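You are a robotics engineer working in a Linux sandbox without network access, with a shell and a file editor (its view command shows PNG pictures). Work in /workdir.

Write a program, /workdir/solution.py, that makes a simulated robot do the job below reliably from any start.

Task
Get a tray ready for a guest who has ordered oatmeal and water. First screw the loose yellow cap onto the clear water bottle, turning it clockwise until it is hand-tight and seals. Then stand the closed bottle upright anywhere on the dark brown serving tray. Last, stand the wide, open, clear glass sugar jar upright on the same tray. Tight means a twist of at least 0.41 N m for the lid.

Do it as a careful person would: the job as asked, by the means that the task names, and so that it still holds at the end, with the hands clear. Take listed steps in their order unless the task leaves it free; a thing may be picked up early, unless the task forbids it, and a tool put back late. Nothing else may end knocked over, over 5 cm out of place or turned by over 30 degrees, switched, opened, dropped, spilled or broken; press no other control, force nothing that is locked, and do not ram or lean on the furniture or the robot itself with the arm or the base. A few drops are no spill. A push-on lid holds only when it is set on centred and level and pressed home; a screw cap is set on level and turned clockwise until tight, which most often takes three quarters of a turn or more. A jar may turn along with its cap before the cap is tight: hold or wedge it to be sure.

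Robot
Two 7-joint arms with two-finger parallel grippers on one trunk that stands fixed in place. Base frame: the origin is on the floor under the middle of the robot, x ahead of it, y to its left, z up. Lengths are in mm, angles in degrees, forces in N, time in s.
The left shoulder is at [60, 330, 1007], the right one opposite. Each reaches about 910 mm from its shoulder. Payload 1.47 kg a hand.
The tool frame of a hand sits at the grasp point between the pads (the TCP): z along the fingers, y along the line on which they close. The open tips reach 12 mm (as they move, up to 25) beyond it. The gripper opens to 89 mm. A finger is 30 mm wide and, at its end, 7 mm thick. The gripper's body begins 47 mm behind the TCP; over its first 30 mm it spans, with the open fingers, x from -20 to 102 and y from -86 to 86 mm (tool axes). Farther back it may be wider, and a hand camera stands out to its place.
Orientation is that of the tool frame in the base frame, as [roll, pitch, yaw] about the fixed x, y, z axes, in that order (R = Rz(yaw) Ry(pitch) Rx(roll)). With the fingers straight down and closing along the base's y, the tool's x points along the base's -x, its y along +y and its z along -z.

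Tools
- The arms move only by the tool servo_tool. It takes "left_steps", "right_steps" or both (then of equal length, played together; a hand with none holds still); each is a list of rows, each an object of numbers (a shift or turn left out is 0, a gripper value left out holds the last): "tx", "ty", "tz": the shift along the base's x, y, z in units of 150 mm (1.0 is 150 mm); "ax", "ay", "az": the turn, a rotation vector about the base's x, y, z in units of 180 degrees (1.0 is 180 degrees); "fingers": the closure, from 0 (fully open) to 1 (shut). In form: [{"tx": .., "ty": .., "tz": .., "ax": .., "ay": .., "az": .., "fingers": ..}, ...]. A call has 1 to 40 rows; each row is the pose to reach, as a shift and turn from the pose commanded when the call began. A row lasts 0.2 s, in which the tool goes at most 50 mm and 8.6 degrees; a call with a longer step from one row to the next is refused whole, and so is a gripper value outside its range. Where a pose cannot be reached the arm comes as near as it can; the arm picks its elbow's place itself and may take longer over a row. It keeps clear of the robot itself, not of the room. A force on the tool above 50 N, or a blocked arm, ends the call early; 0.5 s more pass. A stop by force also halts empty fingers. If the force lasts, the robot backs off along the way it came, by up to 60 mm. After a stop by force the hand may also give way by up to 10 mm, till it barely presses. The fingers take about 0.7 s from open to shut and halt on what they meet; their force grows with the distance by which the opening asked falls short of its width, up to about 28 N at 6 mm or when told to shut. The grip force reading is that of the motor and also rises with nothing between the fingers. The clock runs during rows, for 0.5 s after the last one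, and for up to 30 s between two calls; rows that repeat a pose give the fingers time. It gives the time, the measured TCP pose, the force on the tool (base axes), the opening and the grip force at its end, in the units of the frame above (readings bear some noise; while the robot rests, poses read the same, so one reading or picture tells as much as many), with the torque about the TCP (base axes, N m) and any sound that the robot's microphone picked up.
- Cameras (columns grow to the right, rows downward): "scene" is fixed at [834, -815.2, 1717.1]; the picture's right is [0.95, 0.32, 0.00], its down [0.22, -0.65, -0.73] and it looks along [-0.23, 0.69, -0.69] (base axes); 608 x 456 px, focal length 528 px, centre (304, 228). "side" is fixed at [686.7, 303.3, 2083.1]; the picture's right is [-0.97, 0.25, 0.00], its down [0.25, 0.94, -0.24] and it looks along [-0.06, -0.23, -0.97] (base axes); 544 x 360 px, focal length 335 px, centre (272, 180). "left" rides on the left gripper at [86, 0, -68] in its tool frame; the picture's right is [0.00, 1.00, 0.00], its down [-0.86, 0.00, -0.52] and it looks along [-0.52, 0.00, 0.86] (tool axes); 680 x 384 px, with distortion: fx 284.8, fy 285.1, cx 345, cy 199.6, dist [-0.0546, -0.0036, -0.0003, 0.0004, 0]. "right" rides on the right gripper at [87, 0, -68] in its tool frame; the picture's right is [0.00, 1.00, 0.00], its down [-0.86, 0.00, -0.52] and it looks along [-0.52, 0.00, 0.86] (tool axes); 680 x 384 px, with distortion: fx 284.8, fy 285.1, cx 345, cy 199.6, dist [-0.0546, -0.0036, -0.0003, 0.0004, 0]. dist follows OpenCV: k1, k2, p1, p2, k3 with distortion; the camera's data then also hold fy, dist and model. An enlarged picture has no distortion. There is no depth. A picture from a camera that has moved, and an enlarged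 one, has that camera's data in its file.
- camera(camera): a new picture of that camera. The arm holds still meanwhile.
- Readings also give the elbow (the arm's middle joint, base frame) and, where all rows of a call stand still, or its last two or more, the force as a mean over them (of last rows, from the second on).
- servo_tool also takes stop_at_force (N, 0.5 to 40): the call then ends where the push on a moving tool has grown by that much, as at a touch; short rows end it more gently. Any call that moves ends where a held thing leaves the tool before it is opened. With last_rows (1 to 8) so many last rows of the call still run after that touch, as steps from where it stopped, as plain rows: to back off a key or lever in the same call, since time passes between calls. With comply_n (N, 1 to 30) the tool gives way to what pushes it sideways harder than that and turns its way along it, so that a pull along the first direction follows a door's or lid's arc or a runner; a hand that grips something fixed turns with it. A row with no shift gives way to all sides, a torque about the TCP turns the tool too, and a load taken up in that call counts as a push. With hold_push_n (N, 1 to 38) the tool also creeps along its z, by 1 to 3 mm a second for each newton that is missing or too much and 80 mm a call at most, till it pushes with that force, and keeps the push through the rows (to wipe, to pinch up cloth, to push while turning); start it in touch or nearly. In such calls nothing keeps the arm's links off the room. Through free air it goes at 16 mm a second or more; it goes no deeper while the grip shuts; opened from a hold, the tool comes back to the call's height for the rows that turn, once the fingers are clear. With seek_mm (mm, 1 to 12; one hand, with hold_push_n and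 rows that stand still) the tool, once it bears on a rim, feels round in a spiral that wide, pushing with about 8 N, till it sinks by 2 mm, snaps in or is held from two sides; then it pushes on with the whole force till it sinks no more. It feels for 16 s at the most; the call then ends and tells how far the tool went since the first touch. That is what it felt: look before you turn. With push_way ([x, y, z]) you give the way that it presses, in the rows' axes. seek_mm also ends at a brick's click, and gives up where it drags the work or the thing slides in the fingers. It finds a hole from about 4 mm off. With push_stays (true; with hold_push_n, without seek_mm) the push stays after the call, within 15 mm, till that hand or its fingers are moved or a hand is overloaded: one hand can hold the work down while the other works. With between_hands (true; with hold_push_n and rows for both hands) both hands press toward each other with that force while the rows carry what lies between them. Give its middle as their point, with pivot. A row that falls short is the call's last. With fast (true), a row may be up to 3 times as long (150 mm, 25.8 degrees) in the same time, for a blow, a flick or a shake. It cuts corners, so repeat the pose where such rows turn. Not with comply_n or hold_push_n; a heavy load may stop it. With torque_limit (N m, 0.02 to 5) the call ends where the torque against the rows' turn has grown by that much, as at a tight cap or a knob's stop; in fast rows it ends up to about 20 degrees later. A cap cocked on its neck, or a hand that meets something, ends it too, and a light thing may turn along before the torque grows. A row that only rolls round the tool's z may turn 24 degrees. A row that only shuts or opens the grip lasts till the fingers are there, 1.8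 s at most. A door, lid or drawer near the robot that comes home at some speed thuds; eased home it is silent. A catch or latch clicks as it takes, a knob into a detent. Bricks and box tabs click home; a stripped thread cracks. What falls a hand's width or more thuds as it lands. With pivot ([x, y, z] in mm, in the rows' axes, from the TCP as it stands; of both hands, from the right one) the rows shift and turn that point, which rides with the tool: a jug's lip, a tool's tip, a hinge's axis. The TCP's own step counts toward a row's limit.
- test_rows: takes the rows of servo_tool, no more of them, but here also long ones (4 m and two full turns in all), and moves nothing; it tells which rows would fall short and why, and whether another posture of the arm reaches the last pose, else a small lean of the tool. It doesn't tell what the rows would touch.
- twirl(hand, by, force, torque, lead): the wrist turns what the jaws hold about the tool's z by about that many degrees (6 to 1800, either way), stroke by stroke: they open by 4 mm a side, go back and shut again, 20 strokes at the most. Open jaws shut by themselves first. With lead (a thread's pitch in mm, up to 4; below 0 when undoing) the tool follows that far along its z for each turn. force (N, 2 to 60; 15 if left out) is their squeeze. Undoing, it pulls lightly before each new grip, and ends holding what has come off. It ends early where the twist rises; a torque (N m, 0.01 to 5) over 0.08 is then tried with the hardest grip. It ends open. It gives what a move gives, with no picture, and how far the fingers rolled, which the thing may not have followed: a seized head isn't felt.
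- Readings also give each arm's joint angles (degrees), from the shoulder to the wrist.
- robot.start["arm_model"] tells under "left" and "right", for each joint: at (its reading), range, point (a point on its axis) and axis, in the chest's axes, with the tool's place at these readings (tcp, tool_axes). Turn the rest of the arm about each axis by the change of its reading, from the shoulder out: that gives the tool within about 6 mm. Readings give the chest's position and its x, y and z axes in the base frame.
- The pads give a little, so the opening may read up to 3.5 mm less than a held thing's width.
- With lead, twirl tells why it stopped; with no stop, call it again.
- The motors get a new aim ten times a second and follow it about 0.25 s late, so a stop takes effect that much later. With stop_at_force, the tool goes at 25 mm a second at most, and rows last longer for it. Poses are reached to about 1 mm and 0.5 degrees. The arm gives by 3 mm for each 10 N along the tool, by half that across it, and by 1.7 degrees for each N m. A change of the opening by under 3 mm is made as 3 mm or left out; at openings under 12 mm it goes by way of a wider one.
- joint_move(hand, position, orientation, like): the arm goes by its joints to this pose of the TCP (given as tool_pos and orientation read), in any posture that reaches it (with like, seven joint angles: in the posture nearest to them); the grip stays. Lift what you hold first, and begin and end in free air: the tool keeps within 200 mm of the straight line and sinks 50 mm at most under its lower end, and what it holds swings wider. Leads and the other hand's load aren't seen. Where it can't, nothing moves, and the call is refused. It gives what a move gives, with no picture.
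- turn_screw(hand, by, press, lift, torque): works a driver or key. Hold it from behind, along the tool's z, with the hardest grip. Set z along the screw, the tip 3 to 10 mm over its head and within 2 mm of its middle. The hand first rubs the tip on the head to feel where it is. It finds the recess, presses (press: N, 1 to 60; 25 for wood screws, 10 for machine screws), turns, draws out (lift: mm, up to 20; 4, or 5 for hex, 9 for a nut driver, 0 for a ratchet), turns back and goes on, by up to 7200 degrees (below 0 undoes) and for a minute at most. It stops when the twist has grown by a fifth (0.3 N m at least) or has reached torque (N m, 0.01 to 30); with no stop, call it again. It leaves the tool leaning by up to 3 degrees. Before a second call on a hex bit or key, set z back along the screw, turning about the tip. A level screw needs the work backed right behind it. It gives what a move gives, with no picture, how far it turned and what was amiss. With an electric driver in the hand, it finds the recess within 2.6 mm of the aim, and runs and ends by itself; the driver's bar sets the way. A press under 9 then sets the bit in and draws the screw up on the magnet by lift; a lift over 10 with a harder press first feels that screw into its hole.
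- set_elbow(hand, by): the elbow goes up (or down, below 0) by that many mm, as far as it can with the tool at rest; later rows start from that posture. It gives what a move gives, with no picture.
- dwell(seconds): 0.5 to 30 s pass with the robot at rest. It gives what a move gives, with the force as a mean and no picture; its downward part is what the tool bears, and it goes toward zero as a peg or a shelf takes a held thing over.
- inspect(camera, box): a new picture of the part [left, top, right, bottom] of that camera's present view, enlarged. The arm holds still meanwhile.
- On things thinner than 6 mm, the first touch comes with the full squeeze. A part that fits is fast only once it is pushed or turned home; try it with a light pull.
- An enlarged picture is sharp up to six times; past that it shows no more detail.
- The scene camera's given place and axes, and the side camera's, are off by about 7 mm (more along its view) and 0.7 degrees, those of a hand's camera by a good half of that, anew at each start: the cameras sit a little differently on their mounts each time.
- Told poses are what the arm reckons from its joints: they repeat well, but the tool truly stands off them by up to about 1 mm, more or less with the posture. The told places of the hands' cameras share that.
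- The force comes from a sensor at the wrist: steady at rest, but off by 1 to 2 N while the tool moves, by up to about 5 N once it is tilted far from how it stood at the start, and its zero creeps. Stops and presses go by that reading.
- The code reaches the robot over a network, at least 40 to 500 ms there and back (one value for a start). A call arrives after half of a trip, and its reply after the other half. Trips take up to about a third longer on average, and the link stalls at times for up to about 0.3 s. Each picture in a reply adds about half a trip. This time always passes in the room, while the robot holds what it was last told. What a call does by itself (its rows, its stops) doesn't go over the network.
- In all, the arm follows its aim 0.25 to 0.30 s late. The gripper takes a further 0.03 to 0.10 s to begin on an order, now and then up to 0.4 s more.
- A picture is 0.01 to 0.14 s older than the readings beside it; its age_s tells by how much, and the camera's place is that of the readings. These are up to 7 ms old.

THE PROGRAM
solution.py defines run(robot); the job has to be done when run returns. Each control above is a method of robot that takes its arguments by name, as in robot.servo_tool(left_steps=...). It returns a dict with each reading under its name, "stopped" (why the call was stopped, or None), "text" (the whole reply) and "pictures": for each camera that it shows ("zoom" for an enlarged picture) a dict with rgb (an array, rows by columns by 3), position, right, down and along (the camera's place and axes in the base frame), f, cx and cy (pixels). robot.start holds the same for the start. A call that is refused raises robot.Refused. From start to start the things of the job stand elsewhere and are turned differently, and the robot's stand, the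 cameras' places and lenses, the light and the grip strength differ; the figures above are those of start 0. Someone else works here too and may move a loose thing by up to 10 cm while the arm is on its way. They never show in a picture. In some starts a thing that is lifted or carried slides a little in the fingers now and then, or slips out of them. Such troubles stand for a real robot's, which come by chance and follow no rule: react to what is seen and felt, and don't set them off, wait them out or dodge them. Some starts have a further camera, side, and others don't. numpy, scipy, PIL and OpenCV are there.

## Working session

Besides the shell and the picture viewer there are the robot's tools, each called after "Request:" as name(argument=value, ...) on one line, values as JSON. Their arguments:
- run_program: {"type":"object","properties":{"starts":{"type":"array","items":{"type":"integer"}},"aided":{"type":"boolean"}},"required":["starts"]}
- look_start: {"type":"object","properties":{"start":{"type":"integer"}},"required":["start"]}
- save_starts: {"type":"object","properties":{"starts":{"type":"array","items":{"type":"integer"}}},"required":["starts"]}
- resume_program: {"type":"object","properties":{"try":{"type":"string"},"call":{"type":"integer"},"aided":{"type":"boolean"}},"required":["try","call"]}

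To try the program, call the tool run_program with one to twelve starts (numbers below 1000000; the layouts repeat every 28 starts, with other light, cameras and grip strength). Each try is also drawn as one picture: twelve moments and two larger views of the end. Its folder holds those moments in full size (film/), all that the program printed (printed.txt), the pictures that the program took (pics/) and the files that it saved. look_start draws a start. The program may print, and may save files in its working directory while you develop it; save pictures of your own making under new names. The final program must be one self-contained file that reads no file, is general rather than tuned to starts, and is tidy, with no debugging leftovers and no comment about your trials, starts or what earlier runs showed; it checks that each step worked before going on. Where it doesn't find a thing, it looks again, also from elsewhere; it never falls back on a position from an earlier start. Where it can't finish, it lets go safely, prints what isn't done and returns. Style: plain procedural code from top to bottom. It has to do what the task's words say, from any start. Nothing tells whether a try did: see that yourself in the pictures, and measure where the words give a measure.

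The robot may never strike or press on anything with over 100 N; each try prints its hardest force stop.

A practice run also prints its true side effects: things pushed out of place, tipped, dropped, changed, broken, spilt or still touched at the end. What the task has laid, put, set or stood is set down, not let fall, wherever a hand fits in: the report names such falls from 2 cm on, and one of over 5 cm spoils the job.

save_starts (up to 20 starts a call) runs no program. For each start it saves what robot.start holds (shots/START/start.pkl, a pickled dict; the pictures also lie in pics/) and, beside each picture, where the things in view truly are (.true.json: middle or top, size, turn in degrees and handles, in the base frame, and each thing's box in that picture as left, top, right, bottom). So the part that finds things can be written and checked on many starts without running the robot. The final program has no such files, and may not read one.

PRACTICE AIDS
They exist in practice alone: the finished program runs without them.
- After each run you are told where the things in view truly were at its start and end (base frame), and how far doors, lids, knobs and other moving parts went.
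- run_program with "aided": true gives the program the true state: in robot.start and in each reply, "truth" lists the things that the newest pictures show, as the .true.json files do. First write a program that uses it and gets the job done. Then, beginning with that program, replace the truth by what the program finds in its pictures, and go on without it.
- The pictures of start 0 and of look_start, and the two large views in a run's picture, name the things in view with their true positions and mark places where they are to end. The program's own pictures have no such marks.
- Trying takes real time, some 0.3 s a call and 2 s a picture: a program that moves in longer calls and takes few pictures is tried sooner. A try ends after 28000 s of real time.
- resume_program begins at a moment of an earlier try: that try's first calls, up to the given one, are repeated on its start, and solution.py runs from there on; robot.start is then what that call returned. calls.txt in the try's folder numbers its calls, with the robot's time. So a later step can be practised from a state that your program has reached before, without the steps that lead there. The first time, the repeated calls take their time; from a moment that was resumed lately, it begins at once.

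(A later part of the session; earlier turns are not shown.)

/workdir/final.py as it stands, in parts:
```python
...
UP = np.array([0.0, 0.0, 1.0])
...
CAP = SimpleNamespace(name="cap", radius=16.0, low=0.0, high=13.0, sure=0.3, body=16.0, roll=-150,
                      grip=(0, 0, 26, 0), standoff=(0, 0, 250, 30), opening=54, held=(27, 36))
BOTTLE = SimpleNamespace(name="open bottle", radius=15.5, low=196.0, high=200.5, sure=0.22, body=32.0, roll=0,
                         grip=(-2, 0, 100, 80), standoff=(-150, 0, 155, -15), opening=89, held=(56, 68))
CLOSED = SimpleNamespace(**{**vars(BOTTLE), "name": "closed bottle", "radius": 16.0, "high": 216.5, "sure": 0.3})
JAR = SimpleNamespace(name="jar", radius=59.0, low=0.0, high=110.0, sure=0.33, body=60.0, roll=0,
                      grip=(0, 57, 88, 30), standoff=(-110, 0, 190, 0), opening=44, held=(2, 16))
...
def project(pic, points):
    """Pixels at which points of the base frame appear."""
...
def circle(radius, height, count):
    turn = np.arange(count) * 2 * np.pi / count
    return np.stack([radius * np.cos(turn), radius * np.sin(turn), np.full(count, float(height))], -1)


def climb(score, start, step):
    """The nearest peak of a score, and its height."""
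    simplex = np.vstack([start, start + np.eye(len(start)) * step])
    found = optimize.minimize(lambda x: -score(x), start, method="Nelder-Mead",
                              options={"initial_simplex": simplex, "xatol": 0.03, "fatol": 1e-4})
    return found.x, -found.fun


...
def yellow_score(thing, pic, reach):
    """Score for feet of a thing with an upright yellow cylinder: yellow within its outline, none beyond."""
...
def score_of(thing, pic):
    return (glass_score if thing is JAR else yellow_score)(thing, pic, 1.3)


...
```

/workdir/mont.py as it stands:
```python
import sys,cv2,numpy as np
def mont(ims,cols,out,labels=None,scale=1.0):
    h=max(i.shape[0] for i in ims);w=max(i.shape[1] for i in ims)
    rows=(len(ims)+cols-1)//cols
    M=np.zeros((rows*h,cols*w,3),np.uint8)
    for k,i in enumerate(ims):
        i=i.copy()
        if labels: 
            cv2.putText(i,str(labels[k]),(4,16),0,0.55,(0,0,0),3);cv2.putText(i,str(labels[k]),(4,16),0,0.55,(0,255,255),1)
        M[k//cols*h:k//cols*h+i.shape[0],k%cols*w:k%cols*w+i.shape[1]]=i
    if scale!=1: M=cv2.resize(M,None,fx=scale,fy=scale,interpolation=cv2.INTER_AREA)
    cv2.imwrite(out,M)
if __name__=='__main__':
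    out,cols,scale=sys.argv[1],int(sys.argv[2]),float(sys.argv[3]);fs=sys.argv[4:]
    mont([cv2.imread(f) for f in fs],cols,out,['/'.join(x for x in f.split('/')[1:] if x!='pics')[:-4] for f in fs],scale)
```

```bash
cd /workdir && cut -c1-210 runs/012_start0/log.txt | head -100; echo; cut -c1-210 runs/012_start25/log.txt | grep -v "^  File\|^    [a-z~]" | tail -24
```

```text
      TRUE water bottle [677. -16. 865.   0.] yaw -176.0
      TRUE serving tray [692. 259. 865.   0.] yaw 87.0
      TRUE brown sugar jar [ 736. -426.  935.    0.] yaw -146.0
      TRUE lid [ 556. -116.  865.    0.] yaw 179.0
1 t4 survey/survey/go_above L [ 570.4  330.1 1229.5] F [-0.3  0.7  0.4] Mz -0.07 w 88.8 0.1 q [  0 -17   0 105   0  56   0] 
3 t7 survey/survey/go_above R [ 564.2 -130.1 1230.2] F [ 0.2 -0.1 -0.9] Mz 0.01 w 88.8 0.0 q [ 26 -10  -4  99  -1  56   1] 
5 t8 survey/survey/go_above L [ 570.3  330.2 1229.6] F [0.3 0.4 1.1] Mz -0.03 w 88.8 0.0 q [  0 -17   0 105   0  56   0] 
SURVEY top 866.0 lane 78.5 edge (np.float64(0.015581177937052042), np.float64(485.20816453723904)) tray [696.5 258.  866.   86.6] {'left': array([ 3.7, -2.4, -2.6]), 'right': array([ 4.1,  5.3, -3.8])}
8 t10 close_bottle/search/go_above R [ 553.9 -100.2 1231.2] F [ 0.3 -0.1 -0.8] Mz 0.01 w 88.8 0.0 q [ 27 -10  -2  99  -1  57   1] 
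10    SEE search right open bottle ok q 0.58 [675.2 -18.1 877.9] exp [-0.4 -2.1 11.9] err [-1.8 -2.1 12.9]
11 t12 close_bottle/search/go_above R [ 553.6  -99.8 1231.2] F [ 0.3  0.1 -0.7] Mz 0.0 w 88.8 0.1 q [ 27 -10  -2  99  -1  57   1] 
13    SEE search right cap ok q 0.74 [ 557.3 -114.4  847.9] exp [ -2.4  -2.4 -18. ] err [  1.3   1.6 -17.1]
14 t14 close_bottle/grasp/set_opening R [ 553.6  -99.8 1231.2] F [ 0.1  0.  -0.9] Mz 0.0 w 54.0 0.1 q [ 27 -10  -2  99  -1  57   1] 
15 t19 close_bottle/grasp/move R [ 557.7 -114.5 1141.8] F [ 0.1  0.3 -0.8] Mz -0.02 w 54.0 0.0 q [  39  -10  -14  110   -3   50 -148] 
17    SEE grasp right cap ok q 0.32 [ 552.8 -114.   867.8] exp [-4.5  0.4  1.8] err [-3.2  2.   2.8]
18 t22 close_bottle/grasp/move R [ 552.4 -113.9 1041.6] F [-0.1  0.1 -0.4] Mz 0.01 w 54.0 0.0 q [  38   -2  -14  113   -1   51 -149] 
20    SEE grasp right cap ok q 0.73 [ 558.9 -114.8  856.7] exp [ 6.1 -0.7 -9.2] err [ 2.9  1.2 -8.3]
21 t25 close_bottle/grasp/move R [ 558.6 -115.3  967.5] F [-0.1  0.   0.1] Mz 0.0 w 54.0 0.1 q [  36    8  -14  110    3   53 -152] 
23    SEE grasp right cap ok q 0.73 [ 560.4 -115.2  854.2] exp [  1.5  -0.4 -11.7] err [  4.4   0.8 -10.8]
24 t29 close_bottle/grasp/move R [ 560.7 -114.6  895.8] F [ 0.2  0.2 -0.2] Mz 0.0 w 54.0 0.2 q [  35   18  -13  106    5   56 -153] 
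25 t32 grasp/lower/move R [ 560.4 -114.8  887.4] F [0.1 0.2 0.5] Mz 0.0 w 54.0 0.0 q [  34   19  -12  106    5   55 -153] ["stopped in row 11 (right hand): the force on the tool changed by as much as was asked;
26 t33 close_bottle/grasp/move R [ 561.  -115.4  890.7] F [0.2 0.3 0. ] Mz -0.02 w 54.0 0.0 q [  34   19  -12  106    5   56 -153] 
27 t35 close_bottle/grasp/set_opening R [ 561. -115.  891.] F [ 0.2  0.6 -0.1] Mz -0.01 w 31.2 27.8 q [  34   19  -12  106    5   56 -154] 
      TRUE lid [ 561. -110. 1108.   31.] yaw 173.0
28 t38 close_bottle/withdraw/move R [ 557.  -114.6 1141.8] F [ 0.3  0.2 -1.3] Mz -0.01 w 31.2 27.9 q [  34  -10  -10  111   -3   49 -148] 
      TRUE lid [ 561. -111. 1196.   31.] yaw 173.0
29 t39 park/go_above/move R [ 556.7 -114.7 1229.7] F [ 0.4  0.1 -0.9] Mz -0.01 w 31.2 27.1 q [  34   -7  -10   93   -2   64 -149] 
      TRUE lid [ 530. -443. 1206.   35.] yaw -12.0
30 t43 close_bottle/park/go_above R [ 518.6 -440.2 1229.5] F [-0.8  0.1 -1.9] Mz 0.01 w 31.2 26.3 q [-13 -24   0 112   0  57   0] 
31 t45 hold_bottle/search/go_above L [ 584.9  -19.6 1229.8] F [ 0.3 -0.3  0.8] Mz 0.0 w 88.8 0.1 q [34  7  0 79  0 59  0] 
33    SEE search left open bottle ok q 0.64 [674.7 -19.2 876.5] exp [-2.3 -1.1 11.6] err [-2.3 -3.2 11.5]
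34 t46 bring/search/go_above L [ 585.   -18.9 1229.9] F [ 0.7 -0.1  0.7] Mz -0.03 w 88.8 0.0 q [34  7  0 79  0 58  0] 
36    SEE search left open bottle ok q 0.64 [673.8 -19.3 879.3] exp [-1.1 -0.1 14.4] err [-3.2 -3.3 14.3]
37 t48 bring/grasp/set_opening L [ 585.   -18.7 1230.1] F [ 0.6 -0.3  0.8] Mz -0.01 w 88.8 0.0 q [34  7  0 79  0 58  0] 
38 t50 bring/grasp/move L [ 541.1   54.8 1120.2] F [ 0.5 -0.4  1.8] Mz 0.0 w 88.8 0.1 q [ 29 -14   0 142  -3 -13   2] 
40    SEE grasp left open bottle ok q 0.59 [672.9 -15.8 869.5] exp [-0.9  3.5  4.6] err [-4.1  0.2  4.5]
41 t53 bring/grasp/move L [ 593.3   30.1 1057.4] F [ 0.7 -0.5  1.9] Mz 0.01 w 88.8 0.0 q [ 27   6   2 136   0 -34   0] 
43    SEE grasp left open bottle ok q 0.59 [673.  -15.1 868.9] exp [0.1 0.7 4. ] err [-4.   0.9  3.9]
44 t56 bring/grasp/move L [ 632.2    7.7 1011.2] F [ 0.8 -0.4  2.2] Mz 0.0 w 88.8 0.1 q [ 28  22   2 128   1 -46  -1] 
46    SEE grasp left open bottle ok q 0.47 [674.2 -15.3 867.2] exp [ 1.1 -0.2  2.3] err [-2.8  0.7  2.2]
47 t60 bring/grasp/move L [672.4 -14.2 964.4] F [ 0.9 -0.4  2.1] Mz -0.01 w 88.8 0.2 q [ 28  39   2 115   0 -54  -1] 
48 t62 bring/grasp/set_opening L [672.3 -14.1 964.8] F [ 0.8 -0.2  1.9] Mz -0.02 w 61.5 27.5 q [ 28  39   2 115   0 -54  -1] 
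      TRUE water bottle [677. -16. 899.   0.] yaw -176.0
49 t63 bring/carry/move L [672.3 -14.  999.7] F [ 1.2 -0.4 -2.4] Mz -0.04 w 61.5 27.9 q [ 28  33   2 116   0 -49  -1] 
      TRUE water bottle [566. -17. 900.   0.] yaw 179.0
50 t66 bring/carry/move L [ 560.8  -14.6 1000.2] F [ 1.1 -0.5 -2.2] Mz -0.04 w 61.5 27.9 q [ 30  22   5 137   1 -59  -2] 
51 t67 bring/carry/move L [ 563.2  -13.9 1000.3] F [ 1.1 -0.3 -2. ] Mz -0.06 w 61.5 27.4 q [ 30  22   5 137   0 -59  -2] 
      TRUE water bottle [566. -27. 900.   0.] yaw 178.0
52 t68 bring/carry/move L [561.5 -24.2 999.5] F [ 1.3 -0.5 -1.8] Mz -0.04 w 61.5 27.7 q [ 31  23   5 136   1 -59  -3] 
      TRUE water bottle [566. -27. 865.   0.] yaw 178.0
53 t72 bring/lower/move L [561.4 -24.1 965.2] F [ 1.4 -0.7 -0.7] Mz -0.02 w 61.5 27.8 q [ 31  29   5 135   1 -64  -3] ["stopped in row 18 (left hand): the force on the tool changed by as much as was asked; the 
54 t74 bring/release/set_opening L [561.4 -24.1 965. ] F [ 1.1 -0.4  2.6] Mz -0.05 w 88.8 0.1 q [ 31  29   5 135   1 -64  -3] 
55 t77 bring/release/move L [ 499.8   19.3 1042.2] F [ 0.7 -0.4  1.9] Mz -0.01 w 88.8 0.0 q [ 30  -2   6 152   1 -43   0] 
57    SEE release left open bottle ok q 0.60 [562.  -24.  869.1] exp [-1.   1.3  4.2] err [-4.   2.   4.1]
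58 t79 release/withdraw/move L [ 438.    61.9 1120. ] F [ 0.7 -1.2  1. ] Mz 0.07 w 88.8 0.1 q [ 35 -34  -2 157  -7  -8   5] 
59 t80 hold_bottle/grasp/set_opening L [ 438.5   62.1 1119.8] F [ 1.2 -0.7  1.5] Mz -0.01 w 88.8 0.0 q [ 35 -34  -2 157  -7  -8   5] 
60 t82 hold_bottle/grasp/move L [ 438.3   63.5 1119.7] F [ 1.1 -1.   1.4] Mz 0.02 w 88.8 0.0 q [ 35 -34  -2 158  -7  -8   5] 
62    SEE grasp left open bottle ok q 0.60 [561.3 -24.6 870.7] exp [-0.7 -0.7  5.8] err [-4.7  1.4  5.7]
63 t84 hold_bottle/grasp/move L [ 486.2   29.1 1058.3] F [ 0.3 -0.4  1.9] Mz 0.04 w 88.8 0.0 q [ 28  -9   7 155  -2 -37   2] 
65    SEE grasp left open bottle ok q 0.62 [563.2 -25.4 868. ] exp [ 1.9 -0.8  3.1] err [-2.8  0.6  3. ]
66 t87 hold_bottle/grasp/move L [ 524.5    0.9 1011.7] F [ 1.  -0.5  1.9] Mz -0.03 w 88.8 0.1 q [ 28  11   8 146   1 -52  -2] 
68    SEE grasp left open bottle ok q 0.49 [564.3 -25.5 866.3] exp [ 1.1 -0.   1.4] err [-1.7  0.5  1.3]
69 t91 hold_bottle/grasp/move L [562.9 -23.5 964.4] F [ 0.6 -0.6  1.8] Mz 0.02 w 88.8 0.1 q [ 28  29   8 135   1 -64  -4] 
70 t93 hold_bottle/grasp/set_opening L [562.3 -23.9 965. ] F [ 0.3 -0.7  1.9] Mz 0.03 w 61.5 28.0 q [ 29  29   8 135   1 -64  -4] 
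      TRUE lid [ 560.  -44. 1180.   11.] yaw -170.0
71 t99 close_bottle/move R [ 562.   -44.5 1204.8] F [ 0.2  0.2 -0.4] Mz -0.01 w 31.2 26.6 q [  64   56 -120   49   84  122  175] ['right hand out of reach, approached as far as the arm can: row 25 (row 25: join
      TRUE lid [ 559.  -41. 1173.   10.] yaw -171.0
72 t101 close_bottle/seat_cap/move R [ 561.4  -41.7 1197.2] F [ 0.2  0.  -0.4] Mz -0.01 w 31.2 26.8 q [  61   61 -128   50   93  127  175] ['right hand out of reach, approached as far as the arm can: row 2 (row
74    SEE seat_cap right open bottle ok q 0.55 [565.3 -25.7 869.1] exp [ 1.  -0.2  4.2] err [-1.7  0.3  4.1]
75    SEE seat_cap right cap NONE q 0.10 [ 569.2  -24.5 1100. ] exp [4.9 0.9 0.1] err [ 10.2  16.5 -73. ]
      TRUE lid [ 558.  -39. 1166.    9.] yaw -171.0
76 t103 close_bottle/seat_cap/move R [ 560.8  -39.4 1189.9] F [ 0.2  0.2 -0.1] Mz 0.0 w 31.2 26.9 q [  61   62 -128   50   93  127  175] ['right hand out of reach, approached as far as the arm can: row 2 (row 2
78    SEE seat_cap right open bottle ok q 0.54 [565.6 -25.7 868.8] exp [ 1.3 -0.2  3.9] err [-1.4  0.3  3.8]
79    SEE seat_cap right cap NONE q 0.09 [ 569.   -29.5 1100.4] exp [ 4.7 -4.   0.5] err [ 10.    9.5 -65.6]
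      TRUE lid [ 557.  -38. 1161.    8.] yaw -171.0
80 t104 close_bottle/seat_cap/move R [ 559.4  -38.  1184.6] F [ 0.   0.2 -0.2] Mz -0.01 w 31.2 26.8 q [  62   62 -128   50   92  128  175] ['right hand out of reach, approached as far as the arm can: row 2 (row
82    SEE seat_cap right open bottle ok q 0.52 [565.  -25.6 867.1] exp [ 0.7 -0.1  2.2] err [-2.   0.4  2.1]
83    SEE seat_cap right cap NONE q 0.10 [ 569.2  -30.6 1099.9] exp [ 4.9 -5.2  0. ] err [ 12.2   7.4 -61.1]
84 t107 close_bottle/set_opening R [ 559.4  -37.9 1184.7] F [ 0.   0.2 -0.1] Mz -0.01 w 54.0 0.1 q [  62   62 -128   50   92  128  175] ['heard: thud, thud, thud']
85 t108 close_bottle/move R [ 558.8  -35.8 1184.4] F [ 0.3  0.2 -0.2] Mz -0.01 w 54.0 0.1 q [  62   62 -128   50   92  127  175] ['right hand out of reach, approached as far as the arm can: row 2 (row 2: joint 
86 t112 close_bottle/park/go_above R [ 518.3 -439.9 1230.1] F [-1.1 -0.3 -1.6] Mz 0.03 w 54.0 0.1 q [-12 -24  -1 111   0  58   0] 
87 t114 close_bottle/release/set_opening L [562.9 -23.8 964.8] F [ 1.4 -0.2  1.9] Mz -0.1 w 88.8 0.0 q [ 28  29   8 135   0 -64  -4] 
88 t116 close_bottle/release/move L [ 501.3   19.2 1042.8] F [ 0.7 -0.5  1.9] Mz 0.0 w 88.8 0.1 q [ 27  -2   8 152   0 -43   1] 
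90    SEE release left closed bottle NONE q 0.30 [568.2 -27.5 864.9] exp [ 3.9 -2.1 -0. ] err [ 2.2 -1.5 -0.1]
91 t119 release/withdraw/move L [ 440.2   62.7 1119.6] F [ 0.9 -0.1  1.6] Mz -0.05 w 88.8 0.1 q [ 34 -34  -2 157 -11  -8   9] 
92 t121 park/go_above/move L [ 440.3   62.2 1230.6] F [ 0.8 -0.3  1.6] Mz -0.03 w 88.8 0.1 q [ 39 -39  -4 142  -9  12   7] 
93 t122 close_bottle/park/go_above L [ 531.5  400.1 1229.8] F [0.  0.7 0.8] Mz -0.07 w 88.8 0.1 q [ -8 -23   0 111   0  57   0] 
94 t125 close_bottle/search/go_above R [ 474.2  -26.3 1230. ] F [ 0.6  0.1 -0.8] Mz 0.02 w 54.0 0.1 q [ 36 -16   0 105   0  56   0] 
96    SEE search right open bottle ok q 0.58 [564.5 -24.  880.2] exp [-2.4 -0.5 15.3] err [-1.5  2.  15.2]
97 t127 close_bottle/search/go_above R [ 467.9 -113.5 1230.1] F [ 0.4  0.2 -1.1] Mz -0.01 w 54.0 0.0 q [ 28 -26   0 113   0  58   0] 
99    SEE search right cap NONE q 0.24 [624.6  20.  864.5] exp [ 3.1  2.4 -0.4] err [  67.6   58.  -296.5]
100    SEE search right cap NONE q 0.15 [ 692.  -112.3  865.5] exp [-5.5  0.1  0.6] err [ 135.   -74.3 -295.5]
101    SEE search right cap NONE q 0.26 [607.2  36.2 864.5] exp [ 1.8 -1.4 -0.4] err [  50.2   74.2 -296.5]
102 t130 close_bottle/search/go_above R [ 454.7   -2.9 1229.8] F [ 0.6  0.1 -0.8] Mz 0.02 w 54.0 0.1 q [ 38 -16   1 105   0  56   0] 
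104    SEE search right cap NONE q 0.17 [ 821.8 -132.1  865.1] exp [ 0.7 -3.7  0.2] err [ 264.8  -94.1 -295.9]
105    SEE search right cap NONE q 0.23 [627.6 -39.9 866.5] exp [ 4.5 -3.5  1.6] err [  70.6   -1.9 -294.5]
106    SEE search right cap NONE q 0.09 [ 759.3 -128.4  864.8] exp [ 4.2 -0.  -0.1] err [ 202.3  -90.4 -296.2]
107 t132 close_bottle/search/go_above R [ 452.  -224.1 1230.1] F [-0.1 -0.4 -0.9] Mz 0.02 w 54.0 0.1 q [ 15 -36   0 120   1  61   0] 
109    SEE search right cap NONE q 0.27 [614.7 106.  872.9] exp [3.  0.4 0. ] err [  57.7  144.  -288.1]
110    SEE search right cap NONE q 0.24 [633.6  97.3 873.8] exp [-2.1 -0.3  0.9] err [  76.6  135.3 -287.2]

52    SEE search right cap ok q 0.71 [ 650.7 -125.   860.4] exp [ 0.8 -0.6 -9.2] err [-1.3  2.  -9.6]
53 t66 close_bottle/grasp/set_opening R [ 559.6 -126.8 1234.4] F [-0.5 -0.1  0.3] Mz -0.02 w 54.0 0.1 q [ 19 -11   3  99   1  56  -1] 
54 t72 close_bottle/grasp/move R [ 651.  -124.8 1145.5] F [-0.1 -0.1  0.2] Mz 0.0 w 54.0 0.1 q [  20    7    0   91    0   52 -150] 
56    SEE grasp right cap ok q 0.34 [ 652.3 -127.3  869.3] exp [ 1.6 -2.2 -0.3] err [ 0.3 -0.3 -0.7]
57 t74 close_bottle/grasp/move R [ 652.5 -126.5 1045.8] F [-0.4  0.   0.6] Mz 0.0 w 54.0 0.0 q [  24   15   -5   91    2   56 -151] 
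59    SEE grasp right cap ok q 0.72 [ 652.9 -127.5  867.6] exp [ 0.6 -0.2 -2. ] err [ 0.9 -0.5 -2.4]
60 t77 close_bottle/grasp/move R [ 652.9 -128.2  970.5] F [-0.5  0.2  0.4] Mz 0.0 w 54.0 0.0 q [  22   24   -4   88    2   60 -151] 
62    SEE grasp right cap ok q 0.73 [ 654.2 -127.6  864.1] exp [ 1.3 -0.2 -5.5] err [ 2.2 -0.6 -5.9]
63 t81 close_bottle/grasp/move R [ 654.  -127.4  900.1] F [-0.4  0.2  0.6] Mz 0.01 w 54.0 0.0 q [  21   34   -3   80    2   66 -151] 
64 t84 grasp/lower/move R [ 654.6 -127.3  892.5] F [-0.8  0.3  1.5] Mz 0.01 w 54.0 0.7 q [  21   35   -3   81    2   65 -151] ["stopped in row 11 (right hand): the force on the tool changed by as much as was as
65 t85 close_bottle/grasp/move R [ 653.8 -128.1  895.7] F [-0.1  0.5  0.7] Mz 0.0 w 54.0 0.1 q [  21   34   -3   81    2   65 -151] 
66 t87 close_bottle/grasp/set_opening R [ 653.9 -128.1  895.9] F [0.  0.5 0.7] Mz 0.0 w 31.6 27.8 q [  21   34   -3   81    2   65 -151] 
      TRUE lid [ 658. -122. 1114.   30.] yaw -179.0
67 t90 close_bottle/withdraw/move R [ 650.2 -124.8 1146.6] F [-0.8  0.3  0.1] Mz -0.05 w 31.6 28.1 q [  20    6   -1   92    0   52 -150] 
      TRUE lid [ 658. -121. 1201.   30.] yaw -179.0
68 t91 park/go_above/move R [ 650.8 -124.4 1233.7] F [-0.5 -0.2  0.2] Mz 0.0 w 31.6 28.2 q [  20   11   -1   71    0   68 -150] 
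Traceback (most recent call last):
Refused: it found no way there; nothing moved
```

View /workdir/runs/012_start25/film.png

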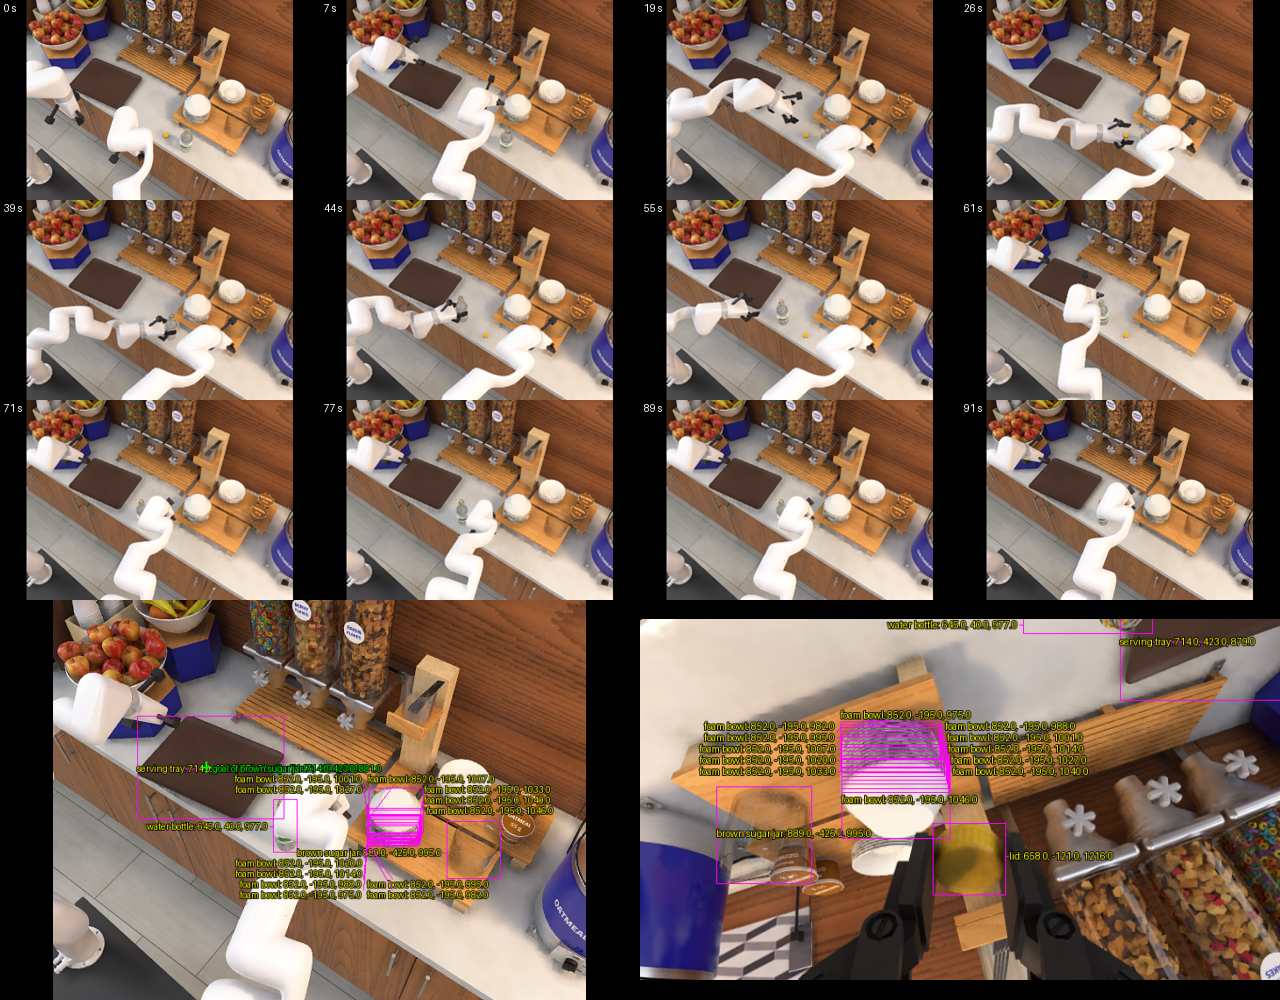

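```bash
cd /workdir && cut -c1-170 runs/012_start25/log.txt | head -50; grep -h "stopped in row" runs/012_start0/log.txt | head -2 | cut -c120-; grep -h "out of reach" runs/012_start0/log.txt | head -1 | cut -c120-
```

```text
      TRUE water bottle [ 659. -258.  870.    0.] yaw -42.0
      TRUE serving tray [714. 423. 870.   0.] yaw 101.0
      TRUE brown sugar jar [ 889. -425.  940.    0.] yaw -71.0
1 t4 survey/survey/go_above L [ 631.5  330.2 1230. ] F [ 0.7 -1.5  1. ] Mz 0.12 w 88.8 0.0 q [ 9 -5 -8 94 -1 56  1] 
3 t7 survey/survey/go_above R [ 661.3 -130.  1230.8] F [-0.6 -0.2  0.1] Mz -0.01 w 88.8 0.1 q [20  8 -2 78  0 59  0] 
5 t8 survey/survey/go_above L [ 631.4  330.1 1230.1] F [ 0.6 -1.4  1.1] Mz 0.11 w 88.8 0.0 q [ 9 -5 -8 94 -1 56  1] 
SURVEY top 869.6 lane 78.5 edge (np.float64(-0.06472491909385113), np.float64(569.6472491909385)) tray [718.1 421.  869.6 101.1] {'left': array([-0.3, -1.3,  0.9]), 'righ
8 t10 close_bottle/search/go_above R [ 645.9 -100.5 1234.9] F [-0.3 -0.1  0.1] Mz -0.01 w 88.8 0.1 q [22  7 -1 78  0 59  0] 
10    SEE search right open bottle NONE q 0.09 [ 645.6 -103.7  867.3] exp [-0.6 -3.7 -2.3] err [-13.4 154.3  -2.7]
11    SEE search right open bottle NONE q 0.06 [ 688.2 -180.9  869.5] exp [ 0.1 -2.9 -0.1] err [29.2 77.1 -0.5]
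12    SEE search right open bottle NONE q 0.15 [ 913.2 -377.4  869.8] exp [-11.    4.6   0.2] err [ 254.2 -119.4   -0.2]
      TRUE lid [ 652. -127.  870.    0.] yaw -177.0
13 t12 close_bottle/search/go_above R [ 597.1    8.8 1234.9] F [-0.5 -0.2  0.1] Mz -0.02 w 88.8 0.1 q [28  9  5 77 -1 60  0] 
15    SEE search right open bottle ok q 0.61 [ 657.9 -249.2  875.6] exp [-1.1  4.8  6. ] err [-1.1  8.8  5.6]
16 t15 close_bottle/search/go_above R [ 645.4  -98.9 1234.6] F [-0.5 -0.1  0. ] Mz -0.01 w 88.8 0.1 q [21  7  0 78  0 59  0] 
18    SEE search right cap ok q 0.74 [ 650.2 -126.4  860.2] exp [-2.  -2.4 -9.4] err [-1.8  0.6 -9.8]
19 t17 close_bottle/park/go_above R [ 637.1 -440.3 1234.9] F [-0.6 -0.2  0. ] Mz 0.02 w 88.8 0.1 q [  4  -2 -14  89   0  58   0] 
20 t19 bring/search/go_above L [ 557.8 -118.6 1233.9] F [ 0.4 -1.8 -0.1] Mz 0.08 w 88.8 0.1 q [41 17  2 65 -1 63  0] 
22    SEE search left open bottle ok q 0.46 [ 657.7 -257.3  873.9] exp [-2.3  2.7  4.3] err [-1.3  0.7  3.9]
23 t22 bring/grasp/set_opening L [ 556.1 -119.9 1235.1] F [ 0.4 -1.4 -0.3] Mz 0.05 w 88.8 0.0 q [41 17  2 65 -1 63  1] 
24 t24 bring/grasp/move L [ 550.3 -149.9 1123.6] F [ 1.1 -2.1 -0.7] Mz 0.1 w 88.8 0.1 q [ 44  10  -1 114  -5  -9   4] 
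26    SEE grasp left open bottle ok q 0.58 [ 657.  -257.4  874.2] exp [-0.7 -0.1  4.6] err [-2.   0.6  4.2]
27 t26 bring/grasp/move L [ 590.4 -193.9 1063.3] F [ 1.  -2.5 -0.8] Mz 0.14 w 88.8 0.0 q [ 47  27  -3 105  -3 -23   4] 
29    SEE grasp left open bottle ok q 0.50 [ 658.7 -256.5  872.7] exp [1.7 1.  3.1] err [-0.3  1.5  2.7]
30 t29 bring/grasp/move L [ 625.6 -223.7 1016.9] F [ 1.  -2.7 -1. ] Mz 0.18 w 88.8 0.0 q [ 46  42  -3  92  -2 -31   4] 
32    SEE grasp left open bottle ok q 0.36 [ 660.7 -258.5  869.8] exp [ 1.9 -2.   0.2] err [ 1.7 -0.5 -0.2]
33 t33 bring/grasp/move L [ 658.8 -256.6  968.5] F [ 1.1 -2.6 -1. ] Mz 0.17 w 88.8 0.1 q [ 46  59  -3  74  -1 -33   4] 
34 t35 bring/grasp/set_opening L [ 658.7 -256.6  969.1] F [ 1.2 -2.8 -0.5] Mz 0.15 w 61.3 28.0 q [ 46  59  -3  74  -1 -33   4] 
      TRUE water bottle [ 660. -258.  905.    0.] yaw -41.0
35 t36 bring/carry/move L [ 659.3 -257.2 1003.3] F [ 1.2 -2.6 -5.4] Mz 0.14 w 61.3 26.9 q [ 46  55  -3  75  -1 -30   4] 
      TRUE water bottle [ 655. -158.  906.    0.] yaw -37.0
36 t39 bring/carry/move L [ 654.5 -157.5 1005.3] F [ 1.2 -2.7 -5.1] Mz 0.2 w 61.3 27.5 q [ 42  42  -4  99  -2 -40   4] 
      TRUE water bottle [650. -59. 904.   0.] yaw -28.0
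37 t42 bring/carry/move L [ 649.3  -58.4 1004.4] F [ 1.2 -2.8 -4.6] Mz 0.24 w 61.3 27.3 q [ 38  33  -6 115  -1 -48   4] 
      TRUE water bottle [644.  41. 904.   0.] yaw -18.0
38 t44 bring/carry/move L [ 643.4   41.  1004.4] F [ 1.5 -3.  -4.5] Mz 0.3 w 60.8 26.6 q [ 34  26  -8 128  -1 -54   4] 
      TRUE water bottle [644.  40. 870.   0.] yaw -18.0
39 t48 bring/lower/move L [643.8  40.3 971. ] F [ 1.6 -3.  -2.9] Mz 0.28 w 60.8 26.3 q [ 33  32  -8 127  -1 -58   5] ["stopped in row 18 (left hand): the force on the too
40 t50 bring/release/set_opening L [643.8  40.3 970.9] F [ 1.5 -2.7 -0.1] Mz 0.24 w 88.3 0.0 q [ 33  32  -8 127  -1 -58   5] 
41 t52 bring/release/move L [ 576.2   73.7 1047.1] F [ 1.3 -2.5 -0.4] Mz 0.24 w 88.3 0.1 q [ 34   4  -8 144  -1 -41   1] 
43    SEE release left open bottle ok q 0.62 [643.   40.8 873.6] exp [-2.6  1.4  4. ] err [-2.   0.8  3.6]
44 t55 release/withdraw/move L [ 508.9  107.2 1124.4] F [ 1.4 -2.4  0.1] Mz 0.19 w 88.3 0.1 q [ 28 -26   1 151  10 -10  -8] 
45 t56 park/go_above/move L [ 509.4  107.3 1235.3] F [ 1.2 -2.4 -0.2] Mz 0.19 w 88.3 0.0 q [ 23 -31   4 136   8  10  -6] 
46 t58 close_bottle/park/go_above L [ 583.7  400.6 1234.1] F [ 0.9 -1.1  1.1] Mz 0.09 w 88.3 0.0 q [ -7 -13   0 101   0  57   0] 
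47 t61 close_bottle/search/go_above R [ 553.3   39.1 1234.9] F [-0.3 -0.1  0.4] Mz -0.02 w 88.8 0.0 q [27  5 11 82 -1 59  0] 
49    SEE search right open bottle ok q 0.34 [642.1  40.3 870.6] exp [-0.9 -0.5  1. ] err [-2.9  0.3  0.6]
50 t63 close_bottle/search/go_above R [ 559.3 -125.7 1234.1] F [-0.5 -0.3  0.5] Mz 0.0 w 88.8 0.0 q [ 19 -11   3  99   1  56   0] 
52    SEE search right cap ok q 0.71 [ 650.7 -125.   860.4] exp [ 0.8 -0.6 -9.2] err [-1.3  2.  -9.6]
53 t66 close_bottle/grasp/set_opening R [ 559.6 -126.8 1234.4] F [-0.5 -0.1  0.3] Mz -0.02 w 54.0 0.1 q [ 19 -11   3  99   1  56  -1] 
54 t72 close_bottle/grasp/move R [ 651.  -124.8 1145.5] F [-0.1 -0.1  0.2] Mz 0.0 w 54.0 0.1 q [  20    7    0   91    0   52 -150] 
3] ["stopped in row 11 (right hand): the force on the tool changed by as much as was asked; the commanded pose now lies on the row's line, as far along as the tool got"]
"stopped in row 18 (left hand): the force on the tool changed by as much as was asked; the commanded pose now lies on the row's line, as far along as the tool got"]
122  175] ['right hand out of reach, approached as far as the arm can: row 25 (row 25: joint 7 at its end (1 is at the shoulder); short by 13.0 mm and 5.0 degrees)']
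```

```bash
cd /workdir && cat > zd.py <<'E'
import pickle,glob,sys,numpy as np,cv2
from mont import mont
exec(open('final.py').read())
np.set_printoptions(precision=1,suppress=True,linewidth=200)
NAME = {"cap": "lid", "open bottle": "water bottle", "closed bottle": "water bottle", "jar": "brown sugar jar"}
TH={t.name:t for t in (CAP,BOTTLE,CLOSED,JAR)}
def Z(f):
    p=pickle.load(open(f,'rb'));p['rgb']=cv2.imdecode(np.frombuffer(p['png'],np.uint8),1)[:,:,::-1].copy();p['file']=f;return p
def tf(p,n=None):
    t=p['T'].get(NAME[p['thing']] if n is None else n)
    return None if t is None else np.array(t['centre'][:2]+[t['foot_top_z'][0]])
def draw(p,th,f,col=(0,0,255),im=None):
    im=p['rgb'][:,:,::-1].copy() if im is None else im
    for h in (th.low,th.high):
        for u in project(p,f+circle(th.radius,h,36)): cv2.circle(im,tuple(np.clip(np.round(u),-9,9999).astype(int).tolist()),1,col,-1)
    return im
def lab(p): return p['file'].split('start')[1][:-4]
E
cat > t3.py <<'E'
from zd import *
ims=[];L=[]
for f in sorted(glob.glob('runs/012*/z*.pkl')):
    p=Z(f);th=TH[p['thing']];t=tf(p)
    if t is None or np.linalg.norm(t-p['foot'])>12 or th is CLOSED: continue
    r0=th.radius
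    def sc(x):
        th.radius=x[2];return score_of(th,p)(np.r_[x[:2],t[2]])[0]
    base=score_of(th,p)
    def sc(x):
        th.radius=x[2];return base(np.r_[x[:2],t[2]])[0]
    o=[]
    for reach in (1.3,0.5):
        base=yellow_score(th,p,reach)
        x,q=climb(sc,np.r_[t[:2],r0] if reach>1 else x,1.5 if reach>1 else .5);o+=[x[:2]-t[:2],'r %.2f q %.2f'%(x[2],q)]
    th.radius=x[2];ims.append(draw(p,th,np.r_[x[:2],t[2]])[:,140:540]);L.append(lab(p));th.radius=r0
    print(lab(p),p['hand'],th.name,round(np.linalg.norm(t+UP*th.high-p['position'])),*o)
mont(ims,8,'v/a.png',L,0.6)
E
python3 t3.py
```

```text
0/z010 right open bottle 300 [1.7 0.9] r 16.33 q 0.58 [2.  0.9] r 15.97 q 0.50
0/z013 right cap 465 [2.3 2.4] r 15.34 q 0.74 [2.  2.6] r 15.08 q 0.69
0/z017 right cap 309 [0.4 1.3] r 14.55 q 0.39 [-1.2  1.6] r 15.03 q 0.34
0/z020 right cap 235 [-1.1  1.5] r 15.48 q 0.73 [-1.2  1.3] r 14.98 q 0.69
0/z023 right cap 177 [-1.6  0.9] r 15.46 q 0.73 [-1.6  1. ] r 14.83 q 0.70
0/z033 left open bottle 282 [-1.1 -0.5] r 14.63 q 0.33 [-0.6 -1.3] r 14.68 q 0.32
0/z036 left open bottle 282 [-0.1  1.1] r 15.40 q 0.00 [-0.3  1.2] r 15.79 q 0.03
0/z040 left open bottle 244 [-0.  -2.1] r 15.87 q 0.59 [ 0.2 -2.2] r 15.41 q 0.49
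0/z043 left open bottle 166 [ 0.4 -1.7] r 16.12 q 0.59 [ 0.3 -1.6] r 15.48 q 0.54
0/z046 left open bottle 109 [ 0.7 -1.4] r 16.09 q 0.47 [ 0.2 -1. ] r 15.56 q 0.45
0/z057 left open bottle 147 [ 1.  -1.6] r 16.16 q 0.61 [ 1.  -1.7] r 15.61 q 0.58
0/z062 left open bottle 246 [ 0.6 -2.6] r 15.97 q 0.61 [ 0.4 -2.3] r 15.47 q 0.55
0/z065 left open bottle 168 [ 0.6 -1.7] r 16.13 q 0.65 [ 0.3 -1.7] r 15.49 q 0.59
0/z068 left open bottle 108 [ 0.4 -1.1] r 15.88 q 0.49 [ 0.8 -1.3] r 15.77 q 0.46
0/z074 right open bottle 217 [0.6 1. ] r 15.85 q 0.55 [0.  0.8] r 15.47 q 0.51
0/z078 right open bottle 211 [0.7 0.8] r 15.86 q 0.54 [0.1 0.7] r 15.53 q 0.50
0/z082 right open bottle 208 [-0.8  0.7] r 15.68 q 0.52 [0.3 1. ] r 15.52 q 0.50
0/z096 right open bottle 282 [1.8 1.2] r 16.40 q 0.59 [1.9 1.2] r 15.72 q 0.58
25/z015 right open bottle 392 [-0.3  3.1] r 15.84 q 0.62 [-0.2  2.7] r 15.24 q 0.51
25/z018 right cap 457 [-1.2  2.2] r 15.02 q 0.74 [-1.1  2. ] r 15.32 q 0.69
25/z022 left open bottle 302 [ 0.5 -2.3] r 16.35 q 0.54 [ 0.5 -2.1] r 15.67 q 0.51
25/z026 left open bottle 238 [ 1.  -2.5] r 15.98 q 0.59 [ 1.4 -2.9] r 15.50 q 0.55
25/z029 left open bottle 161 [ 2.1 -1.4] r 16.37 q 0.60 [ 2.7 -0.7] r 14.83 q 0.43
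25/z032 left open bottle 102 [ 2.6 -1.3] r 16.67 q 0.41 [ 3.1 -1.9] r 16.08 q 0.38
25/z043 left open bottle 139 [ 2.6 -1.5] r 16.21 q 0.62 [ 2.2 -1.4] r 15.62 q 0.57
25/z049 right open bottle 277 [-1.8  0.6] r 16.34 q 0.60 [-1.9  0.6] r 15.64 q 0.59
25/z052 right cap 460 [-2.1  1.9] r 14.90 q 0.73 [-2.4  1.8] r 15.37 q 0.69
25/z056 right cap 304 [ 1.  -0.6] r 15.38 q 0.37 [ 0.3 -0.4] r 15.25 q 0.34
25/z059 right cap 227 [ 0.9 -0.3] r 15.02 q 0.73 [-0.1 -0.4] r 15.11 q 0.70
25/z062 right cap 169 [-0.9  0.6] r 15.42 q 0.73 [-0.9  0.2] r 15.00 q 0.71
```

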